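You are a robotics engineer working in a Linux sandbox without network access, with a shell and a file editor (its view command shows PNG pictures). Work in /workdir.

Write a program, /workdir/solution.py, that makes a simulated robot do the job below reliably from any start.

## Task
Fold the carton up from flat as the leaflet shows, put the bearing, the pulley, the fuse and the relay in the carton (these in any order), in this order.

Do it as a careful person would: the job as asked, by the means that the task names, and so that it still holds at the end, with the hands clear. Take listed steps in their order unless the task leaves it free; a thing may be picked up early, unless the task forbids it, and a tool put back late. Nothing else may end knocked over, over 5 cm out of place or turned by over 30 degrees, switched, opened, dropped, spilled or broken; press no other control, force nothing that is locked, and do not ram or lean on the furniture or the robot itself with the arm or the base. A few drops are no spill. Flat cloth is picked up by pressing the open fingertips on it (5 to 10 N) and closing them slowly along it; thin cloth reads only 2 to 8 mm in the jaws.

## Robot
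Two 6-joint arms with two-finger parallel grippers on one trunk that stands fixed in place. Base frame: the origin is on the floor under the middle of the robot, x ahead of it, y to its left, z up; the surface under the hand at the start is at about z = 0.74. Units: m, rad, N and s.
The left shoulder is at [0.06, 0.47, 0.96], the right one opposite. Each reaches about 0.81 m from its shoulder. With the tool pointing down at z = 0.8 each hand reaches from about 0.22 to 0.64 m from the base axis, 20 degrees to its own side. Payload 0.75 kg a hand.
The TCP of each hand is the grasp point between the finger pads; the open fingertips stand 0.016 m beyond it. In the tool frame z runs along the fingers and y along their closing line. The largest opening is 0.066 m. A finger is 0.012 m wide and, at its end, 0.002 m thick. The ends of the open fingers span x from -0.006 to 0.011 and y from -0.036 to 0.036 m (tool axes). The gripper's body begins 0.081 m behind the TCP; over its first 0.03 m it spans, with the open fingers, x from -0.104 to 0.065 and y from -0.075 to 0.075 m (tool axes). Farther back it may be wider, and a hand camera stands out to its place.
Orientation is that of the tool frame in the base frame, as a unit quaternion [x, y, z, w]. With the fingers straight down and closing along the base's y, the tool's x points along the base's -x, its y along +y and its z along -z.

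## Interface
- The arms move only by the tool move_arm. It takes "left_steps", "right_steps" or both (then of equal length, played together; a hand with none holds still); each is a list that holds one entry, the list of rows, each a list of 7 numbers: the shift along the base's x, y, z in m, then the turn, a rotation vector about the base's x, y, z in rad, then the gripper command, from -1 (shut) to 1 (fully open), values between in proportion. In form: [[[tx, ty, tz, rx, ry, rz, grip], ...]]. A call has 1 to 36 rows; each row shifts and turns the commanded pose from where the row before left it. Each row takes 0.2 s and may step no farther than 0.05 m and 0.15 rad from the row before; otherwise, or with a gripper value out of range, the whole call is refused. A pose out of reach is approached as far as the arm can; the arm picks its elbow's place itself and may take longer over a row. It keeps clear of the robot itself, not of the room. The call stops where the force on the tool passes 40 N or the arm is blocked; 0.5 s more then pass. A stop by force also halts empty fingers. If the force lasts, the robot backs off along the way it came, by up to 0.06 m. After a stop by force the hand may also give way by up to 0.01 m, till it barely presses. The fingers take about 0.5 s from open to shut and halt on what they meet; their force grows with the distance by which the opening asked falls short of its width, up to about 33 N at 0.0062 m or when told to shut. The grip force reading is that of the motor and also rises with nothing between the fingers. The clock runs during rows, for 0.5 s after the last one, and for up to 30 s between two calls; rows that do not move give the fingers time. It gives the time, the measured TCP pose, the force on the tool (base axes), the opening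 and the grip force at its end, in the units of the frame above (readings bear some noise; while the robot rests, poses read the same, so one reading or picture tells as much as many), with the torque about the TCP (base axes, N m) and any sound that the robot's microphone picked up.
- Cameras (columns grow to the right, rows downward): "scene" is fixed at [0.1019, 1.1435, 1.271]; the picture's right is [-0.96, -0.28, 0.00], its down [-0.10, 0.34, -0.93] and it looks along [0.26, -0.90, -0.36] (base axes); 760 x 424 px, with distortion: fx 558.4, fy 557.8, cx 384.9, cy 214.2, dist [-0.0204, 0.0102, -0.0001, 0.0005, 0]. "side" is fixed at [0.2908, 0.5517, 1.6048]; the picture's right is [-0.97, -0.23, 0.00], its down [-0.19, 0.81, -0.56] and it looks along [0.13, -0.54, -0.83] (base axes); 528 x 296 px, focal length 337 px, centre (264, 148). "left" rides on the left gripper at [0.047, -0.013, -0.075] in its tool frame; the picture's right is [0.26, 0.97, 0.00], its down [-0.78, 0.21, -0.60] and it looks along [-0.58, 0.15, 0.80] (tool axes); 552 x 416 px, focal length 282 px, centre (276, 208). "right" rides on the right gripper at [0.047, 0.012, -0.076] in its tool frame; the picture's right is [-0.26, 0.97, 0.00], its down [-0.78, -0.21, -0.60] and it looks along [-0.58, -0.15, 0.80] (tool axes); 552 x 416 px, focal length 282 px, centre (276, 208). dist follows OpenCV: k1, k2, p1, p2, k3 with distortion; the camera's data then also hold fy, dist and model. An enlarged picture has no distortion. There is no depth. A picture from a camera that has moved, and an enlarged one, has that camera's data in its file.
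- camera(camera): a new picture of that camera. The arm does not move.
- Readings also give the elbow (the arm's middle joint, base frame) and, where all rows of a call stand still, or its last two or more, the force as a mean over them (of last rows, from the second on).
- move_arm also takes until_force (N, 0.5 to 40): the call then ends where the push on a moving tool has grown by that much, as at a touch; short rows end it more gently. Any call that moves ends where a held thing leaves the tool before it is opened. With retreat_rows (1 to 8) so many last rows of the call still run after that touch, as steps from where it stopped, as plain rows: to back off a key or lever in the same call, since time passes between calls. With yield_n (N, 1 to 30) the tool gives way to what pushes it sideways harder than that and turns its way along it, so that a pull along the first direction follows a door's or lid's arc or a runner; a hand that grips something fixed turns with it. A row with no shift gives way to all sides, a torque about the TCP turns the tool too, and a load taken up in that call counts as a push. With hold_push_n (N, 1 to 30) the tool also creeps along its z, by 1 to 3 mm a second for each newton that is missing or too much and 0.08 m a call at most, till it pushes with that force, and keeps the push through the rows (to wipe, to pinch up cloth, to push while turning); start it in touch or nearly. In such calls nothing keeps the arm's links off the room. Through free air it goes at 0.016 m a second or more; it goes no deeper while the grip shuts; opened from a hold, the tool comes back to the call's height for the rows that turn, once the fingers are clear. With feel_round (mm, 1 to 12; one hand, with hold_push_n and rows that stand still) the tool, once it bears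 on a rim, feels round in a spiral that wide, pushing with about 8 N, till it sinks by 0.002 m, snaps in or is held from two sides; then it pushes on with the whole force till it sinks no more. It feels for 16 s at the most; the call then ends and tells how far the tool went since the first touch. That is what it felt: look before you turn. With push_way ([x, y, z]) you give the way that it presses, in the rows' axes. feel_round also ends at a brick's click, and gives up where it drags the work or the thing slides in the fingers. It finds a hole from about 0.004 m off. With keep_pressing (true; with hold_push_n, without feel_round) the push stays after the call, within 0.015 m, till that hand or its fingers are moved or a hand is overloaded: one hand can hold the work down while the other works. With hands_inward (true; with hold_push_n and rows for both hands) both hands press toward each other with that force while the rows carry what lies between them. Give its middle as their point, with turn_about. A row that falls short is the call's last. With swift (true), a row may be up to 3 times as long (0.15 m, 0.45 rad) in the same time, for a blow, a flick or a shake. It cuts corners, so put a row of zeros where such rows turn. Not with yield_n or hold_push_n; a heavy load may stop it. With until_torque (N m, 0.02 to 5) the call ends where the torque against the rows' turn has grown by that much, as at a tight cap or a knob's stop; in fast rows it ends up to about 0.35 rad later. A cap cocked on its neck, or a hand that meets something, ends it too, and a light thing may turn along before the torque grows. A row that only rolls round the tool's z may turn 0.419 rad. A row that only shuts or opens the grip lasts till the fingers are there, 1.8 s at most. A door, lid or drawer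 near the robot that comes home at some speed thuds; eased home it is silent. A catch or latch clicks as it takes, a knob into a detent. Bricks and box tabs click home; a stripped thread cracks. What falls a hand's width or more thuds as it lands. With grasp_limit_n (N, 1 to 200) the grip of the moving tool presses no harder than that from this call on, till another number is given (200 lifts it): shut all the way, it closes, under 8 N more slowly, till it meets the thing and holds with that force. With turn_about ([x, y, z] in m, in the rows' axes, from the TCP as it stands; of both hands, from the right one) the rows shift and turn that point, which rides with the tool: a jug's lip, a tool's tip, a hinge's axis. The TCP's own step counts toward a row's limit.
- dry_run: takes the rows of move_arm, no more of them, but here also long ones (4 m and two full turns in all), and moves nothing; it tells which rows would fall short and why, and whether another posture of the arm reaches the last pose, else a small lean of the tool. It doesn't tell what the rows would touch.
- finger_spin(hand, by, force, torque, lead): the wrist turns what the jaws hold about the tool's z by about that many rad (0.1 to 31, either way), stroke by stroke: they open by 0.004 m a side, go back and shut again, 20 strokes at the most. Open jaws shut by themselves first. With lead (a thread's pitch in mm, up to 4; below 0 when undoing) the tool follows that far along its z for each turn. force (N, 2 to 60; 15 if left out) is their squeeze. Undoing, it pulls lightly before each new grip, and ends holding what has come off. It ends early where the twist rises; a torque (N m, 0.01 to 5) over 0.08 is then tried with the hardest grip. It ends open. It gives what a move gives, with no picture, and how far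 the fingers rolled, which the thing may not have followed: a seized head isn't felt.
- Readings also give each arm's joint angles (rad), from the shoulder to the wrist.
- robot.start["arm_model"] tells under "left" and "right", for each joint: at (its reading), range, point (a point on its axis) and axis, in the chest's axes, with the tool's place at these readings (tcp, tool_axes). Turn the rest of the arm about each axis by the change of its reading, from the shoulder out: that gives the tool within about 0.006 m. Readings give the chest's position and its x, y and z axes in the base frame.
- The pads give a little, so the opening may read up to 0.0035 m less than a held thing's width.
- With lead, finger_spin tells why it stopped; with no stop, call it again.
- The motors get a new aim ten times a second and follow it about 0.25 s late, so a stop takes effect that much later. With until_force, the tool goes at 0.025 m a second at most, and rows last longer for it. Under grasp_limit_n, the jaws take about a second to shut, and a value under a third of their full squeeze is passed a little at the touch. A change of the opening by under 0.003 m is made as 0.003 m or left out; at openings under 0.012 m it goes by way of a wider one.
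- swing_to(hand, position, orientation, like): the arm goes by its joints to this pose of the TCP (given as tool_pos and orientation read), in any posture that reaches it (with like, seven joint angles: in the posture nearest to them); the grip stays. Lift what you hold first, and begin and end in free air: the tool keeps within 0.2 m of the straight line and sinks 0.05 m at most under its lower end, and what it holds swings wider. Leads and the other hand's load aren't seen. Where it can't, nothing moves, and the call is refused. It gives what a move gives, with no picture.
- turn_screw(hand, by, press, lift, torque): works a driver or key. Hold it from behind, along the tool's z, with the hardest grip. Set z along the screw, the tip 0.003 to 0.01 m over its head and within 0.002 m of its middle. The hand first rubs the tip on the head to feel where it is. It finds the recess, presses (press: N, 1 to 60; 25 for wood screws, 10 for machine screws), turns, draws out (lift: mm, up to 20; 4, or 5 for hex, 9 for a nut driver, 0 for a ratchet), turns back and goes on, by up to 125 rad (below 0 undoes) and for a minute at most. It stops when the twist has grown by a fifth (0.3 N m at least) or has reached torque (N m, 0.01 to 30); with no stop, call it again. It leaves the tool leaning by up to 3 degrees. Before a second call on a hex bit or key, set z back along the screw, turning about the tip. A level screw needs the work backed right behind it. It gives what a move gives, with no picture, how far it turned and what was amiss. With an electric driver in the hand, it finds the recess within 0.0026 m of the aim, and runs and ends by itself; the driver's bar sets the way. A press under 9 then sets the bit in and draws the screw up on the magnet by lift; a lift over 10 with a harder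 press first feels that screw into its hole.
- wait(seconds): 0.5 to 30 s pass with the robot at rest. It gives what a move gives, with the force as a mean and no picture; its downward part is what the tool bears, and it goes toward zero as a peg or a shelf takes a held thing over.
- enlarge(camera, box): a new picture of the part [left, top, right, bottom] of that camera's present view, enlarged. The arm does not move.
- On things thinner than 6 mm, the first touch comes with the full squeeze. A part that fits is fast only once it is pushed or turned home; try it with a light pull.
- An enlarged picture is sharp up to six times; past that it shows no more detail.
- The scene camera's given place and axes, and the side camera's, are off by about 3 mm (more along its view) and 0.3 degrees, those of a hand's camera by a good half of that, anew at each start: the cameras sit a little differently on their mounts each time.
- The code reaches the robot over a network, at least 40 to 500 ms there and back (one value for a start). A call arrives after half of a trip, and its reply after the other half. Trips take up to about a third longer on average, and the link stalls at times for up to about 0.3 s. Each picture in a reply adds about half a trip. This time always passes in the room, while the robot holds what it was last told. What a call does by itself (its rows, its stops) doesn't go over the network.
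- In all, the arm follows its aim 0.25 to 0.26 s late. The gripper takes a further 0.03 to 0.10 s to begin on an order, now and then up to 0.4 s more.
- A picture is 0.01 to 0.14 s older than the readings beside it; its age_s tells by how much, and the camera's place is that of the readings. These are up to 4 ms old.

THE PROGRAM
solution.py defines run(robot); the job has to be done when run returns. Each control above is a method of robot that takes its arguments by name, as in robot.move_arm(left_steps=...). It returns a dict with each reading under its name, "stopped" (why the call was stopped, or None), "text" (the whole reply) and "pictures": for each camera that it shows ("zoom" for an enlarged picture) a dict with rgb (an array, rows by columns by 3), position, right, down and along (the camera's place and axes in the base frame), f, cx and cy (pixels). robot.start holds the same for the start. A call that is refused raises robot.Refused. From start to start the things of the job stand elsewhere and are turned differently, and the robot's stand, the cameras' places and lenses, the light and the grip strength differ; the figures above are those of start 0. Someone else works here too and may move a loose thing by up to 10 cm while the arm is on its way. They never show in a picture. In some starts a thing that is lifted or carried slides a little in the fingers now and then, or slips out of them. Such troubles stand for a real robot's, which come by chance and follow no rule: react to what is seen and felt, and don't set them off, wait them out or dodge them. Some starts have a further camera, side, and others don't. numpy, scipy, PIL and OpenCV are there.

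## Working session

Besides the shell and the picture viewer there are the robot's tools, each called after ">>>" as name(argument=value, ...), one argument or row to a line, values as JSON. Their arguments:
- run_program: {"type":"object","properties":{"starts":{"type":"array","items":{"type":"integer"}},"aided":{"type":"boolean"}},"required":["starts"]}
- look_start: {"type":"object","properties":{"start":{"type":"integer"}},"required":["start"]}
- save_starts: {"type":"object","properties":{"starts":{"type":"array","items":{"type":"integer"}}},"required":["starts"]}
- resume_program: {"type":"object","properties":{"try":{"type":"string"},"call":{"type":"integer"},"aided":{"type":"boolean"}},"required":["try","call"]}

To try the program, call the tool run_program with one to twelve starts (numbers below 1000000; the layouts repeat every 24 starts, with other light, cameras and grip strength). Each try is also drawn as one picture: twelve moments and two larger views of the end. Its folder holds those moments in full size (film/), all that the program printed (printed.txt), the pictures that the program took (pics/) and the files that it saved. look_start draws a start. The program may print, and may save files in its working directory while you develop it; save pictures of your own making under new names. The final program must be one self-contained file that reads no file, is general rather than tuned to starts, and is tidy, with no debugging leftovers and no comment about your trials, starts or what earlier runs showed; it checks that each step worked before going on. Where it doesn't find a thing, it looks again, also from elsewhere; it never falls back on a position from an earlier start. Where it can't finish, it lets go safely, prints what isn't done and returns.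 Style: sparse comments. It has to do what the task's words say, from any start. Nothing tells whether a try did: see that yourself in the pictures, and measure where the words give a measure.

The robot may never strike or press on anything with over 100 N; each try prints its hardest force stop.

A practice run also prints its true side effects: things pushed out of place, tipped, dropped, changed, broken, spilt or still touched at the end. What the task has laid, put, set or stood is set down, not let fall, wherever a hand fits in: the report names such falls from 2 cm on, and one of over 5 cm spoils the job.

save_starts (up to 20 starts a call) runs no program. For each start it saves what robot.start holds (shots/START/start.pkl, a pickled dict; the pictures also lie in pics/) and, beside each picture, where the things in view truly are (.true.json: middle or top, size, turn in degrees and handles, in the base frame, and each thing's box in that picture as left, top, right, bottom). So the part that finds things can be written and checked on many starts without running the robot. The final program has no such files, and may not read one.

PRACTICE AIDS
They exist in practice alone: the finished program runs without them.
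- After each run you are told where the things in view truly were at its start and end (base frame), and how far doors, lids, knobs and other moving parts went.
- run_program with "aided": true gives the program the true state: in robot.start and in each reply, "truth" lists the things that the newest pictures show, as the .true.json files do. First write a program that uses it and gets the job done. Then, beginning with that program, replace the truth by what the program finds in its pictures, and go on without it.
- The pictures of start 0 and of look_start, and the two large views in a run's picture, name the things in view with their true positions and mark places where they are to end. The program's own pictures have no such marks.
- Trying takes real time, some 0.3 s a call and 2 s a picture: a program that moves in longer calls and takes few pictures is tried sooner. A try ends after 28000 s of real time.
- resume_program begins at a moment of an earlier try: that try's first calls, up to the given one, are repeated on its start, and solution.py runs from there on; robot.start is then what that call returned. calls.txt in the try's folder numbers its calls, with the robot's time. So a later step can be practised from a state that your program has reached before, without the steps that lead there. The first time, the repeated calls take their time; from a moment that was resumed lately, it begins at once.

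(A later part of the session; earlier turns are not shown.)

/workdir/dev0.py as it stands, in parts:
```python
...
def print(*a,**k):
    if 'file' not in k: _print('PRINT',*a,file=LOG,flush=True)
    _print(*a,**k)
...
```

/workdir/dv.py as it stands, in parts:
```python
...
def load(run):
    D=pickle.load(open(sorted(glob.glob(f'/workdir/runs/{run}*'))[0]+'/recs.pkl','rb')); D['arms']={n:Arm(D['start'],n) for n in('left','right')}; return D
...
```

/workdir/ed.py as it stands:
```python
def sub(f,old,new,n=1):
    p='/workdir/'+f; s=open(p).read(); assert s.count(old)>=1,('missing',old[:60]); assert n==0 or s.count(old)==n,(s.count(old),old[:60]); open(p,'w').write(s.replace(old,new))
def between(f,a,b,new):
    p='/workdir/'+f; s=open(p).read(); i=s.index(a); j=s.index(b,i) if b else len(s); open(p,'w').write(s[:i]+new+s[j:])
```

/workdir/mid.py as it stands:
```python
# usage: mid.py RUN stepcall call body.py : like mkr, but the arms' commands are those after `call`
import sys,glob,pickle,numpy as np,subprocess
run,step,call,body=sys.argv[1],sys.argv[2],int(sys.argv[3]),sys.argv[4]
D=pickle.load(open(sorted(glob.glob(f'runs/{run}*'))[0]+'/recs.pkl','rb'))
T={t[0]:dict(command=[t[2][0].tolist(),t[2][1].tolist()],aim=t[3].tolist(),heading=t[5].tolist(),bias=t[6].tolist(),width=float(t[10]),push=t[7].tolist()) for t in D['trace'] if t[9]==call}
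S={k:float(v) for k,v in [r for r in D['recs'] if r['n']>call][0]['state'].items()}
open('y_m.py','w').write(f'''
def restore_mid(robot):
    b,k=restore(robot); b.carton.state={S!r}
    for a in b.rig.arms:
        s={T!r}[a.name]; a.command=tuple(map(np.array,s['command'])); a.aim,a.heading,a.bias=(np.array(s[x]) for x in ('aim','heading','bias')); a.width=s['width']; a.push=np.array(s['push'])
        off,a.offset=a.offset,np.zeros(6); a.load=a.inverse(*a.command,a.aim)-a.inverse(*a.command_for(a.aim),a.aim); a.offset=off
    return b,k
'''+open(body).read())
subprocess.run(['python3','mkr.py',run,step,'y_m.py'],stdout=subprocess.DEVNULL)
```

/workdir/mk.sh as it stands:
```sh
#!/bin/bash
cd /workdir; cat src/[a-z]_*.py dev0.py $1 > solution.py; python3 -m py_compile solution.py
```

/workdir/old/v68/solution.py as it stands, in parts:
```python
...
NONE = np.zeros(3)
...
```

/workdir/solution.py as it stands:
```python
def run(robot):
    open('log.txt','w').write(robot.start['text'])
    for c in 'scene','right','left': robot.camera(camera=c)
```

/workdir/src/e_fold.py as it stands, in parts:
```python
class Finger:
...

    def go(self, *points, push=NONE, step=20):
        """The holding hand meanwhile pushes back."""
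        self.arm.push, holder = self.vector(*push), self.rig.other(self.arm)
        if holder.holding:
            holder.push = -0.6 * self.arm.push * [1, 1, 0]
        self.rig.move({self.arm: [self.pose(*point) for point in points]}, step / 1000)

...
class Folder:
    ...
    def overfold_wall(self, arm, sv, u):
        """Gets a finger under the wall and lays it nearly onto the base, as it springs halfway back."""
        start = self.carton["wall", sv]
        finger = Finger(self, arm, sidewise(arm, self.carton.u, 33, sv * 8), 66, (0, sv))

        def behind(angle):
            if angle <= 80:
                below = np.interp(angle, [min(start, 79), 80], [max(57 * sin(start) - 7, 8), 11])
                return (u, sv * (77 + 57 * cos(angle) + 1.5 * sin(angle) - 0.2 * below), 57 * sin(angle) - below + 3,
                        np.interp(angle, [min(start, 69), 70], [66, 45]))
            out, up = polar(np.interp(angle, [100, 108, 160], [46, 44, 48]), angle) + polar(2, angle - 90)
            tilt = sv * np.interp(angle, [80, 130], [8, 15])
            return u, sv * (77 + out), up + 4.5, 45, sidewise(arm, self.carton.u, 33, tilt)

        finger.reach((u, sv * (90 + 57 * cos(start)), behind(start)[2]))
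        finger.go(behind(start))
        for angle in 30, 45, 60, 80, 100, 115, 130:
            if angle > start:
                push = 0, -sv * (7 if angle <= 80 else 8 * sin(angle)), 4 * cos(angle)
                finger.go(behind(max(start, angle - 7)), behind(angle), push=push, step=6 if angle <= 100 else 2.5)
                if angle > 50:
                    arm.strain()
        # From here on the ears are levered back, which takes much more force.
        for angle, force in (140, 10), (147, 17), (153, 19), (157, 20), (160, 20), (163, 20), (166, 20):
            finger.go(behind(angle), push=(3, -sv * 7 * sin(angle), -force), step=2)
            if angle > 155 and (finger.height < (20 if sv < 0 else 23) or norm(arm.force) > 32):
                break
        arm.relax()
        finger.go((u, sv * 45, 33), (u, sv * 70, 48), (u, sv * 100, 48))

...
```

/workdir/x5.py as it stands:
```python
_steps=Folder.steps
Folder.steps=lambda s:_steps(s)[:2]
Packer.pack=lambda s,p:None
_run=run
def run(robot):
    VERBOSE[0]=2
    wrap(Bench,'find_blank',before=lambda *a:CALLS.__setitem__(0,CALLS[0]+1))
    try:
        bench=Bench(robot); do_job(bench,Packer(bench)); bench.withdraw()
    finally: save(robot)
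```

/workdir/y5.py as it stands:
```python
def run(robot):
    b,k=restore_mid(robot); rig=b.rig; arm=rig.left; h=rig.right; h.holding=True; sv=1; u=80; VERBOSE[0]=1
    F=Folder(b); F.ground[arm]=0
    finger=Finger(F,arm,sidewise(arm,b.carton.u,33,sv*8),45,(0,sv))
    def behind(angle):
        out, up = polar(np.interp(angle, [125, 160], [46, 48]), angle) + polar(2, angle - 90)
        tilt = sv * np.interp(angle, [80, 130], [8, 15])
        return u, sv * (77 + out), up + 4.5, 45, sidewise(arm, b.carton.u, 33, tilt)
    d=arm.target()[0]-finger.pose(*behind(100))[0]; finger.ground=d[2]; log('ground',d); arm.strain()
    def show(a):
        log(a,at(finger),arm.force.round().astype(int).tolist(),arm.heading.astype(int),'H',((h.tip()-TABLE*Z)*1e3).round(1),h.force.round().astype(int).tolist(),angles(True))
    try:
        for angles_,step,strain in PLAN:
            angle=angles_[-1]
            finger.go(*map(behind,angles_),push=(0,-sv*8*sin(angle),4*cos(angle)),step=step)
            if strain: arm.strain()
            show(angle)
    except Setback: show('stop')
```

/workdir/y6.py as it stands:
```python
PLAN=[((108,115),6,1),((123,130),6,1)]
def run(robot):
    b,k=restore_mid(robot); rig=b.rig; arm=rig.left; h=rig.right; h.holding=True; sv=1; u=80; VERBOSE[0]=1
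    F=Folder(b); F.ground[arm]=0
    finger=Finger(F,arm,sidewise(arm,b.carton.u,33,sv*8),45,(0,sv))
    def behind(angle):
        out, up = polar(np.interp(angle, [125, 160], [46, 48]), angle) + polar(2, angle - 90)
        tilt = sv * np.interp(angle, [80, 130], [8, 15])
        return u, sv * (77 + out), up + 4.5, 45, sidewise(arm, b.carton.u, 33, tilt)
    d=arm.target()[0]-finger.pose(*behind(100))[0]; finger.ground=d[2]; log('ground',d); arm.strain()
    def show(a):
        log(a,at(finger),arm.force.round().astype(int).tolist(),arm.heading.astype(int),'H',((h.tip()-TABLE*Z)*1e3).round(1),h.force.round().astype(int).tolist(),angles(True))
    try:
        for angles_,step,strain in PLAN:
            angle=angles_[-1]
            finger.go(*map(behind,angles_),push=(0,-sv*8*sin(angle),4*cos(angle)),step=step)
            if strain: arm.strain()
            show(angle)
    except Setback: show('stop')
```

>>> resume_program(
  try="071_start161",
  call=217,
  aided=true,
)

```text
start 161: the program ran to its end; ended at 398 s after 3 calls; force stops 1, the hardest at 40 N; side effects: carton45 is still touched; carton45 front is still touched; picture: runs/072_start161/film.png
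truly, at the start (base frame, m): carton middle [0.406, 0.07, 0.741], turned 112.0 degrees; bearing middle [0.605, 0.306, 0.75], turned 21.0 degrees; carton inside top [0.402, 0.069, 0.743], turned 112.0 degrees; pulley middle [0.417, 0.356, 0.755], turned -20.0 degrees; fuse middle [0.333, -0.316, 0.754], turned -131.0 degrees; relay middle [0.449, -0.28, 0.756], turned -161.0 degrees; carton right front ear middle [0.446, 0.248, 0.741], turned to 0.0 degrees (shut 90.0, open 0.0); carton right wall top middle [0.338, 0.237, 0.741], turned to 0.0 degrees (shut 90.0, open 0.0); carton right outer wall middle [0.35, 0.207, 0.741], turned to 0.0 degrees (shut 90.0, open 0.0); carton right inner wall middle [0.326, 0.266, 0.741], turned to 0.0 degrees (shut 90.0, open 0.0); carton front wall middle [0.504, 0.11, 0.741], turned to 0.0 degrees (shut 90.0, open 0.0); carton right back ear middle [0.253, 0.17, 0.741], turned to 0.0 degrees (shut 90.0, open 0.0); carton left back ear middle [0.365, -0.108, 0.741], turned to 0.0 degrees (shut 90.0, open 0.0); carton back wall middle [0.308, 0.031, 0.741], turned to 0.0 degrees (shut 90.0, open 0.0); carton left outer wall middle [0.461, -0.067, 0.741], turned to 0.0 degrees (shut 90.0, open 0.0); carton left wall top middle [0.473, -0.097, 0.741], turned to 0.0 degrees (shut 90.0, open 0.0)
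truly, at the end (base frame, m): carton middle [0.361, -0.008, 0.742], turned 99.0 degrees; bearing middle [0.575, 0.423, 0.75], turned 27.0 degrees; carton inside top [0.357, -0.009, 0.743], turned 99.0 degrees; pulley middle [0.432, 0.426, 0.755], turned -20.0 degrees; fuse middle [0.322, -0.427, 0.754], turned -132.0 degrees; relay middle [0.442, -0.429, 0.756], turned -160.0 degrees; carton right front ear middle [0.422, 0.153, 0.768], turned to -0.2 degrees (shut 90.0, open 0.0); carton back wall middle [0.284, -0.02, 0.771], turned to 86.9 degrees (shut 90.0, open 0.0); carton front wall middle [0.446, 0.005, 0.77], turned to 72.0 degrees (shut 90.0, open 0.0); carton right outer wall middle [0.338, 0.138, 0.742], turned to -0.0 degrees (shut 90.0, open 0.0); carton right wall top middle [0.333, 0.17, 0.742], turned to 0.6 degrees (shut 90.0, open 0.0); carton right back ear middle [0.242, 0.118, 0.768], turned to -35.6 degrees (shut 90.0, open 0.0); carton right inner wall middle [0.328, 0.201, 0.742], turned to 0.0 degrees (shut 90.0, open 0.0); carton left outer wall middle [0.384, -0.154, 0.742], turned to 0.0 degrees (shut 90.0, open 0.0); carton left back ear middle [0.286, -0.165, 0.768], turned to -35.8 degrees (shut 90.0, open 0.0); carton left front ear middle [0.463, -0.143, 0.77], turned to 9.1 degrees (shut 90.0, open 0.0)
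truly, parts that move: carton right front ear turns from 90 (shut) to 0 (open) degrees: 0 at the start, -0.2 to 1.1 on the way, -0.2 at the end; carton right wall top turns from 90 (shut) to 0 (open) degrees: 0 at the start, 0 to 1.2 on the way, 0.6 at the end; carton right outer wall turns from 90 (shut) to 0 (open) degrees: 0 at the start, -0.2 to 1.3 on the way, -0 at the end; carton right inner wall turns from 90 (shut) to 0 (open) degrees: 0 at the start, 0 to 0.1 on the way, 0 at the end; carton front wall turns from 90 (shut) to 0 (open) degrees: 0 at the start, 0 to 110.4 on the way, 72 at the end; carton right back ear turns from 90 (shut) to 0 (open) degrees: 0 at the start, -75 to 0.9 on the way, -35.6 at the end; carton left back ear turns from 90 (shut) to 0 (open) degrees: 0 at the start, -75 to 47.4 on the way, -35.8 at the end; carton back wall turns from 90 (shut) to 0 (open) degrees: 0 at the start, 0 to 160.3 on the way, 86.9 at the end
```

```bash
cd /workdir; python3 - <<'E'
from ed import *
f='src/e_fold.py'
sub(f,'''    def go(self, *points, push=NONE, step=20):
        """The holding hand meanwhile pushes back."""''','''    def go(self, *points, push=NONE, step=20, ease=0):
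        """The holding hand meanwhile pushes back, and bears down less by `ease`."""''')
sub(f,"holder.push = -0.6 * self.arm.push * [1, 1, 0]","holder.push = -0.6 * self.arm.push * [1, 1, 0] + ease * Z")
sub('y5.py',"np.interp(angle, [125, 160], [46, 48])","np.interp(angle, [100, 108, 160], [46, 44, 48])")
sub('y5.py',"angles_,step,strain in","angles_,step,strain,ease in")
sub('y5.py',"step=step)","step=step,ease=ease)")
E
(echo "PLAN=[((108,115),2.5,1,9),((121,),2.5,0,9),((125,),2.5,0,9),((130,),2.5,1,9),((140,),2.5,0,0)]"; cat y5.py) > y6.py; python3 mid.py 071_start161 167 215 y6.py; python3 -m py_compile solution.py
```

```text
(no output)
```

>>> resume_program(
  try="071_start161",
  call=215,
  aided=true,
)

```text
start 161: the program ran to its end; ended at 401 s after 5 calls; force stops 0; side effects: carton45 is still touched; carton45 front is still touched; picture: runs/073_start161/film.png
truly, at the start (base frame, m): carton middle [0.406, 0.07, 0.741], turned 112.0 degrees; bearing middle [0.605, 0.306, 0.75], turned 21.0 degrees; carton inside top [0.402, 0.069, 0.743], turned 112.0 degrees; pulley middle [0.417, 0.356, 0.755], turned -20.0 degrees; fuse middle [0.333, -0.316, 0.754], turned -131.0 degrees; relay middle [0.449, -0.28, 0.756], turned -161.0 degrees; carton right front ear middle [0.446, 0.248, 0.741], turned to 0.0 degrees (shut 90.0, open 0.0); carton right wall top middle [0.338, 0.237, 0.741], turned to 0.0 degrees (shut 90.0, open 0.0); carton right outer wall middle [0.35, 0.207, 0.741], turned to 0.0 degrees (shut 90.0, open 0.0); carton right inner wall middle [0.326, 0.266, 0.741], turned to 0.0 degrees (shut 90.0, open 0.0); carton front wall middle [0.504, 0.11, 0.741], turned to 0.0 degrees (shut 90.0, open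 0.0); carton right back ear middle [0.253, 0.17, 0.741], turned to 0.0 degrees (shut 90.0, open 0.0); carton left back ear middle [0.365, -0.108, 0.741], turned to 0.0 degrees (shut 90.0, open 0.0); carton back wall middle [0.308, 0.031, 0.741], turned to 0.0 degrees (shut 90.0, open 0.0); carton left outer wall middle [0.461, -0.067, 0.741], turned to 0.0 degrees (shut 90.0, open 0.0); carton left wall top middle [0.473, -0.097, 0.741], turned to 0.0 degrees (shut 90.0, open 0.0)
truly, at the end (base frame, m): carton middle [0.348, -0.017, 0.741], turned 100.0 degrees; bearing middle [0.575, 0.423, 0.75], turned 27.0 degrees; carton inside top [0.344, -0.018, 0.743], turned 100.0 degrees; pulley middle [0.432, 0.426, 0.755], turned -20.0 degrees; fuse middle [0.322, -0.427, 0.754], turned -132.0 degrees; relay middle [0.442, -0.429, 0.756], turned -160.0 degrees; carton right front ear middle [0.408, 0.145, 0.767], turned to -0.0 degrees (shut 90.0, open 0.0); carton front wall middle [0.435, -0.002, 0.768], turned to 66.0 degrees (shut 90.0, open 0.0); carton back wall middle [0.27, -0.031, 0.771], turned to 86.5 degrees (shut 90.0, open 0.0); carton right outer wall middle [0.322, 0.128, 0.741], turned to 0.0 degrees (shut 90.0, open 0.0); carton right wall top middle [0.316, 0.16, 0.742], turned to 0.6 degrees (shut 90.0, open 0.0); carton right inner wall middle [0.311, 0.191, 0.742], turned to 0.0 degrees (shut 90.0, open 0.0); carton right back ear middle [0.226, 0.107, 0.768], turned to -35.3 degrees (shut 90.0, open 0.0); carton left outer wall middle [0.373, -0.163, 0.742], turned to 0.0 degrees (shut 90.0, open 0.0); carton left front ear middle [0.455, -0.15, 0.769], turned to 9.3 degrees (shut 90.0, open 0.0); carton left back ear middle [0.276, -0.175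, 0.768], turned to -35.8 degrees (shut 90.0, open 0.0)
truly, parts that move: carton right front ear turns from 90 (shut) to 0 (open) degrees: 0 at the start, 0 to 1.1 on the way, -0 at the end; carton right wall top turns from 90 (shut) to 0 (open) degrees: 0 at the start, 0 to 1.2 on the way, 0.6 at the end; carton right outer wall turns from 90 (shut) to 0 (open) degrees: 0 at the start, -0.2 to 1.3 on the way, 0 at the end; carton right inner wall turns from 90 (shut) to 0 (open) degrees: 0 at the start, 0 to 0.1 on the way, 0 at the end; carton front wall turns from 90 (shut) to 0 (open) degrees: 0 at the start, 0 to 98.3 on the way, 66 at the end; carton right back ear turns from 90 (shut) to 0 (open) degrees: 0 at the start, -75 to 0.9 on the way, -35.3 at the end; carton left back ear turns from 90 (shut) to 0 (open) degrees: 0 at the start, -75 to 47.4 on the way, -35.8 at the end; carton back wall turns from 90 (shut) to 0 (open) degrees: 0 at the start, 0 to 160.3 on the way, 86.5 at the end
```

```bash
cd /workdir; cut -c1-170 runs/073_start161/log.txt; (echo "PLAN=[((108,115),2.5,1,0),((123,130),2.5,1,0)]"; cat y5.py) > y6.py; python3 mid.py 071_start161 167 215 y6.py; python3 -m py_compile solution.py
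```

```text
ground [-0.0001, -0.0001, 0.0034]
115 [74, 46, 37] [2, -1, 0] [1, 1, 1, 1, 1, -1] H [360.5, 32.7, 6.6] [-2, -2, 4] bw=65 fw=86 lfe=-35 rbe=9 rfe=-36
121 [76, 44, 36] [1, 0, 0] [1, 1, 1, 1, 1, -1] H [360.4, 32.7, 6.5] [-3, -3, 5] bw=65 fw=86 lfe=-35 rbe=9 rfe=-36
125 [76, 42, 36] [-2, 0, 0] [1, 1, 1, 1, 1, -1] H [360.4, 32.8, 6.5] [-1, 0, 4] bw=66 fw=86 lfe=-35 rbe=9 rfe=-36
130 [76, 42, 36] [2, -1, 1] [1, 1, 1, 1, 1, -1] H [360.5, 32.9, 6.6] [-1, 1, 4] bw=67 fw=86 lfe=-35 rbe=9 rfe=-36
140 [79, 42, 35] [12, -6, -5] [1, -1, 1, 1, -1, -1] H [360.6, 32.8, 6.2] [-4, -2, 13] bw=66 fw=86 lfe=-35 rbe=9 rfe=-36
```

>>> resume_program(
  try="071_start161",
  call=215,
  aided=true,
)

```text
start 161: the program ran to its end; ended at 397 s after 2 calls; force stops 0; side effects: carton45 is still touched; carton45 front is still touched; picture: runs/074_start161/film.png
truly, at the start (base frame, m): carton middle [0.406, 0.07, 0.741], turned 112.0 degrees; bearing middle [0.605, 0.306, 0.75], turned 21.0 degrees; carton inside top [0.402, 0.069, 0.743], turned 112.0 degrees; pulley middle [0.417, 0.356, 0.755], turned -20.0 degrees; fuse middle [0.333, -0.316, 0.754], turned -131.0 degrees; relay middle [0.449, -0.28, 0.756], turned -161.0 degrees; carton right front ear middle [0.446, 0.248, 0.741], turned to 0.0 degrees (shut 90.0, open 0.0); carton right wall top middle [0.338, 0.237, 0.741], turned to 0.0 degrees (shut 90.0, open 0.0); carton right outer wall middle [0.35, 0.207, 0.741], turned to 0.0 degrees (shut 90.0, open 0.0); carton right inner wall middle [0.326, 0.266, 0.741], turned to 0.0 degrees (shut 90.0, open 0.0); carton front wall middle [0.504, 0.11, 0.741], turned to 0.0 degrees (shut 90.0, open 0.0); carton right back ear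 middle [0.253, 0.17, 0.741], turned to 0.0 degrees (shut 90.0, open 0.0); carton left back ear middle [0.365, -0.108, 0.741], turned to 0.0 degrees (shut 90.0, open 0.0); carton back wall middle [0.308, 0.031, 0.741], turned to 0.0 degrees (shut 90.0, open 0.0); carton left outer wall middle [0.461, -0.067, 0.741], turned to 0.0 degrees (shut 90.0, open 0.0); carton left wall top middle [0.473, -0.097, 0.741], turned to 0.0 degrees (shut 90.0, open 0.0)
truly, at the end (base frame, m): carton middle [0.39, -0.003, 0.741], turned 93.0 degrees; bearing middle [0.575, 0.423, 0.75], turned 27.0 degrees; carton inside top [0.386, -0.003, 0.743], turned 93.0 degrees; pulley middle [0.432, 0.426, 0.755], turned -20.0 degrees; fuse middle [0.322, -0.427, 0.754], turned -132.0 degrees; relay middle [0.442, -0.429, 0.756], turned -160.0 degrees; carton back wall middle [0.312, -0.006, 0.771], turned to 87.1 degrees (shut 90.0, open 0.0); carton right front ear middle [0.442, 0.149, 0.762], turned to -0.3 degrees (shut 90.0, open 0.0); carton right outer wall middle [0.384, 0.145, 0.742], turned to 0.3 degrees (shut 90.0, open 0.0); carton front wall middle [0.448, 0.0, 0.763], turned to 131.3 degrees (shut 90.0, open 0.0); carton right back ear middle [0.286, 0.136, 0.768], turned to -35.9 degrees (shut 90.0, open 0.0); carton right inner wall middle [0.381, 0.209, 0.742], turned to 0.0 degrees (shut 90.0, open 0.0); carton left outer wall middle [0.397, -0.15, 0.741], turned to -0.0 degrees (shut 90.0, open 0.0); carton left back ear middle [0.299, -0.15, 0.768], turned to -35.9 degrees (shut 90.0, open 0.0); carton left front ear middle [0.455, -0.149, 0.762], turned to 0.2 degrees (shut 90.0, open 0.0); carton left wall top middle [0.398, -0.182, 0.741], turned to 0.0 degrees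 (shut 90.0, open 0.0)
truly, parts that move: carton right front ear turns from 90 (shut) to 0 (open) degrees: 0 at the start, -0.3 to 0 on the way, -0.3 at the end; carton right wall top turns from 90 (shut) to 0 (open) degrees: 0 at the start, 0 to 0 on the way, 0 at the end; carton right outer wall turns from 90 (shut) to 0 (open) degrees: 0 at the start, 0 to 0.5 on the way, 0.3 at the end; carton right inner wall turns from 90 (shut) to 0 (open) degrees: 0 at the start, 0 to 0 on the way, 0 at the end; carton front wall turns from 90 (shut) to 0 (open) degrees: 0 at the start, 0 to 131.3 on the way, 131.3 at the end; carton right back ear turns from 90 (shut) to 0 (open) degrees: 0 at the start, -35.9 to 0 on the way, -35.9 at the end; carton left back ear turns from 90 (shut) to 0 (open) degrees: 0 at the start, -35.9 to 0 on the way, -35.9 at the end; carton back wall turns from 90 (shut) to 0 (open) degrees: 0 at the start, 0 to 87.1 on the way, 87.1 at the end
```

```bash
cd /workdir; cut -c1-170 runs/074_start161/log.txt; sed -i 's/behind(100))\[0\]/behind(AT))[0]/; s/angles(True))$/angles(True),tpose())/' y5.py; (echo "AT=115; PLAN=[((123,),2.5,0,0),((126,),2.5,0,0),((130,),2.5,1,0)]"; cat y5.py) > y6.py; python3 mid.py 071_start161 167 216 y6.py; python3 -m py_compile solution.py
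```

```text
ground [-0.0001, -0.0001, 0.0034]
115 [80, 61, 44] [5, 0, 3] [1, 1, 1, 1, 1, -1] H [347.6, 37.5, 6.7] [-9, -7, 19] bw=112 fw=87 lfe=-36 rbe=9 rfe=-36
130 [80, 48, 37] [5, 0, 3] [1, 1, 1, 1, 1, -1] H [347.7, 37.7, 6.1] [-5, -3, 18] bw=131 fw=87 lfe=-36 rfe=-36
```

>>> resume_program(
  try="071_start161",
  call=216,
  aided=true,
)

```text
start 161: the program ran to its end; ended at 399 s after 3 calls; force stops 0; side effects: carton45 is still touched; carton45 front is still touched; picture: runs/075_start161/film.png
truly, at the start (base frame, m): carton middle [0.406, 0.07, 0.741], turned 112.0 degrees; bearing middle [0.605, 0.306, 0.75], turned 21.0 degrees; carton inside top [0.402, 0.069, 0.743], turned 112.0 degrees; pulley middle [0.417, 0.356, 0.755], turned -20.0 degrees; fuse middle [0.333, -0.316, 0.754], turned -131.0 degrees; relay middle [0.449, -0.28, 0.756], turned -161.0 degrees; carton right front ear middle [0.446, 0.248, 0.741], turned to 0.0 degrees (shut 90.0, open 0.0); carton right wall top middle [0.338, 0.237, 0.741], turned to 0.0 degrees (shut 90.0, open 0.0); carton right outer wall middle [0.35, 0.207, 0.741], turned to 0.0 degrees (shut 90.0, open 0.0); carton right inner wall middle [0.326, 0.266, 0.741], turned to 0.0 degrees (shut 90.0, open 0.0); carton front wall middle [0.504, 0.11, 0.741], turned to 0.0 degrees (shut 90.0, open 0.0); carton right back ear middle [0.253, 0.17, 0.741], turned to 0.0 degrees (shut 90.0, open 0.0); carton left back ear middle [0.365, -0.108, 0.741], turned to 0.0 degrees (shut 90.0, open 0.0); carton back wall middle [0.308, 0.031, 0.741], turned to 0.0 degrees (shut 90.0, open 0.0); carton left outer wall middle [0.461, -0.067, 0.741], turned to 0.0 degrees (shut 90.0,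 open 0.0); carton left wall top middle [0.473, -0.097, 0.741], turned to 0.0 degrees (shut 90.0, open 0.0)
truly, at the end (base frame, m): carton middle [0.39, -0.003, 0.741], turned 92.0 degrees; bearing middle [0.575, 0.423, 0.75], turned 27.0 degrees; carton inside top [0.386, -0.003, 0.743], turned 92.0 degrees; pulley middle [0.432, 0.426, 0.755], turned -20.0 degrees; fuse middle [0.322, -0.427, 0.754], turned -132.0 degrees; relay middle [0.442, -0.429, 0.756], turned -160.0 degrees; carton back wall middle [0.312, -0.006, 0.771], turned to 87.1 degrees (shut 90.0, open 0.0); carton right front ear middle [0.441, 0.149, 0.762], turned to -0.4 degrees (shut 90.0, open 0.0); carton right outer wall middle [0.384, 0.145, 0.742], turned to 0.2 degrees (shut 90.0, open 0.0); carton front wall middle [0.447, 0.0, 0.763], turned to 133.5 degrees (shut 90.0, open 0.0); carton right back ear middle [0.286, 0.136, 0.768], turned to -35.9 degrees (shut 90.0, open 0.0); carton right inner wall middle [0.381, 0.209, 0.742], turned to 0.0 degrees (shut 90.0, open 0.0); carton left outer wall middle [0.397, -0.15, 0.741], turned to -0.0 degrees (shut 90.0, open 0.0); carton left back ear middle [0.298, -0.15, 0.768], turned to -35.9 degrees (shut 90.0, open 0.0); carton left front ear middle [0.454, -0.15, 0.762], turned to 0.1 degrees (shut 90.0, open 0.0); carton left wall top middle [0.398, -0.182, 0.741], turned to 0.1 degrees (shut 90.0, open 0.0)
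truly, parts that move: carton right front ear turns from 90 (shut) to 0 (open) degrees: 0 at the start, -0.4 to 0 on the way, -0.4 at the end; carton right wall top turns from 90 (shut) to 0 (open) degrees: 0 at the start, 0 to 0 on the way, 0 at the end; carton right outer wall turns from 90 (shut) to 0 (open) degrees: 0 at the start, 0 to 0.5 on the way, 0.2 at the end; carton right inner wall turns from 90 (shut) to 0 (open) degrees: 0 at the start, 0 to 0 on the way, 0 at the end; carton front wall turns from 90 (shut) to 0 (open) degrees: 0 at the start, 0 to 133.5 on the way, 133.5 at the end; carton right back ear turns from 90 (shut) to 0 (open) degrees: 0 at the start, -35.9 to 0 on the way, -35.9 at the end; carton left back ear turns from 90 (shut) to 0 (open) degrees: 0 at the start, -35.9 to 0 on the way, -35.9 at the end; carton back wall turns from 90 (shut) to 0 (open) degrees: 0 at the start, 0 to 87.1 on the way, 87.1 at the end
```

```bash
cd /workdir; cut -c1-170 runs/075_start161/log.txt; python3 - <<'E'
from dv import *
D=load('071_start161'); 
for t in D['trace']:
    if t[9] in (216,217): print(t[9],t[0],np.round(t[8],2))
E
for s in 161 162 165; do grep -m1 -B9 "STOP.*40 N" runs/071_start$s/log.txt | head -2 | cut -c1-100; done;  for s in 156 159 160 163 167; do grep -m1 -B7 "^    \[80, 71, 50\]" runs/071_start$s/log.txt | head -2 | cut -c1-100; done
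```

```text
ground [-0.0002, -0.0001, 0.0035]
123 [80, 52, 40] [4, 0, 4] [1, 1, 1, 1, 1, -1] H [347.8, 37.6, 6.0] [-6, -4, 18] bw=125 fw=87 lfe=-36 rfe=-36 c=[390, -3] 2
126 [80, 48, 38] [8, -1, 4] [1, 1, 1, 1, 1, -1] H [347.8, 37.6, 6.1] [-6, -5, 18] bw=131 fw=87 lfe=-36 rfe=-36 c=[390, -3] 2
130 [80, 47, 36] [5, 2, 5] [1, 1, 1, 1, 1, -1] H [347.9, 37.6, 6.1] [-6, -5, 18] bw=133 fw=87 lfe=-36 rfe=-36 c=[390, -3] 2
216 left [ 7.5   0.5   7.    0.06 -0.47  0.15]
216 right [-9.   -6.9  18.7  -0.1  -0.05 -0.04]
217 left [-2.6   3.3  -2.1   0.01  0.14 -0.02]
217 right [ 1.6   1.3   0.3  -0.12  0.12  0.16]
  press r z5.9 v-37 F[-3, -6, 19] r0.49 bw=18 fw=87
208 look l [389, -3] 2.6 z0.5 q0.94 n194 | c=[390, -3] 2 
  press r z5.1 v-36 F[-8, -10, 20] r0.50 
244 look l [391, 4] 0.1 z0.1 q0.96 n155 | c=[393, 7] 0 
  press r z5.1 v-36 F[-7, -11, 18] r0.51 bw=20 fw=87
173 look l [396, 0] -2.4 z0.1 q0.95 n174 | c=[396, 2] -2 
  press r z4.2 v-34 F[-7, -10, 17] r0.50 
194 look l [394, -3] -0.1 z0.2 q0.96 n161 | c=[397, -9] 0 
  press r z5.1 v-39 F[-4, -7, 18] r0.50 fw=85
174 look l [392, 2] -1.5 z-0.1 q0.95 n166 | c=[395, 0] -2 
  press r z6.5 v-34 F[-8, -11, 17] r0.50 fw=84
192 look l [392, 0] -0.4 z0.1 q0.92 n185 | c=[392, 1] -1 
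  press r z4.2 v-37 F[-6, -9, 17] r0.50 
187 look l [392, -3] -0.1 z0.8 q0.96 n178 | c=[397, -7] 0 
  press r z6.0 v-35 F[-2, -3, 15] r0.50 fw=86
209 look l [399, 1] 1.2 z0.3 q0.92 n185 | c=[399, 3] 1 
```

```bash
cd /workdir; python3 - <<'E'
from ed import *
f='src/e_fold.py'
sub(f,'''                finger.go(behind(max(start, angle - 7)), behind(angle), push=push, step=6 if angle <= 100 else 2.5)
''','''                # Past upright, the bent ear props the base up under the holding hand until it slips.
                finger.go(behind(max(start, angle - 7)), behind(angle), push=push, step=6 if angle <= 100 else 2.5,
                          ease=4 * (angle == 130 and sv > 0))
''')
E
./mk.sh x5.py
```

```text
(no output)
```

```bash
cd /workdir; ls; diff -r src old/v68 | head -80
```

```text
__pycache__
am4.py
cal.pkl
cl.py
cl2.py
cl3.py
com.py
dev0.py
dv.py
ed.py
fit0.py
fl.sh
h1.py
h2.py
h3.py
kin0.py
lg.sh
lib1.py
mid.py
mk.sh
mkr.py
mont.py
old
ow.sh
p5.py
pics
rect.py
runs
s1.py
s10.py
s11.py
s12.py
s13.py
s14.py
s2.py
s3.py
s4.py
s5.py
s6.py
s7.py
s8.py
s9.py
shots
sm.sh
solution.py
src
st.sh
start0
t1.py
t2.py
tr.py
v
x1.py
x2.py
x3.py
x4.py
x5.py
x_r.py
y.py
y1.py
y2.py
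y3.py
y4.py
y5.py
y6.py
y_m.py
diff -r src/e_fold.py old/v68/e_fold.py
28,29c28,29
<     def go(self, *points, push=NONE, step=20, ease=0):
<         """The holding hand meanwhile pushes back, and bears down less by `ease`."""
---
>     def go(self, *points, push=NONE, step=20):
>         """The holding hand meanwhile pushes back."""
32c32
<             holder.push = -0.6 * self.arm.push * [1, 1, 0] + ease * Z
---
>             holder.push = -0.6 * self.arm.push * [1, 1, 0]
156c156
<             out, up = polar(np.interp(angle, [100, 108, 160], [46, 44, 48]), angle) + polar(2, angle - 90)
---
>             out, up = polar(np.interp(angle, [125, 160], [46, 48]), angle) + polar(2, angle - 90)
165,167c165
<                 # Past upright, the bent ear props the base up under the holding hand until it slips.
<                 finger.go(behind(max(start, angle - 7)), behind(angle), push=push, step=6 if angle <= 100 else 2.5,
<                           ease=4 * (angle == 130 and sv > 0))
---
>                 finger.go(behind(max(start, angle - 7)), behind(angle), push=push, step=6)
Only in old/v68: solution.py
```

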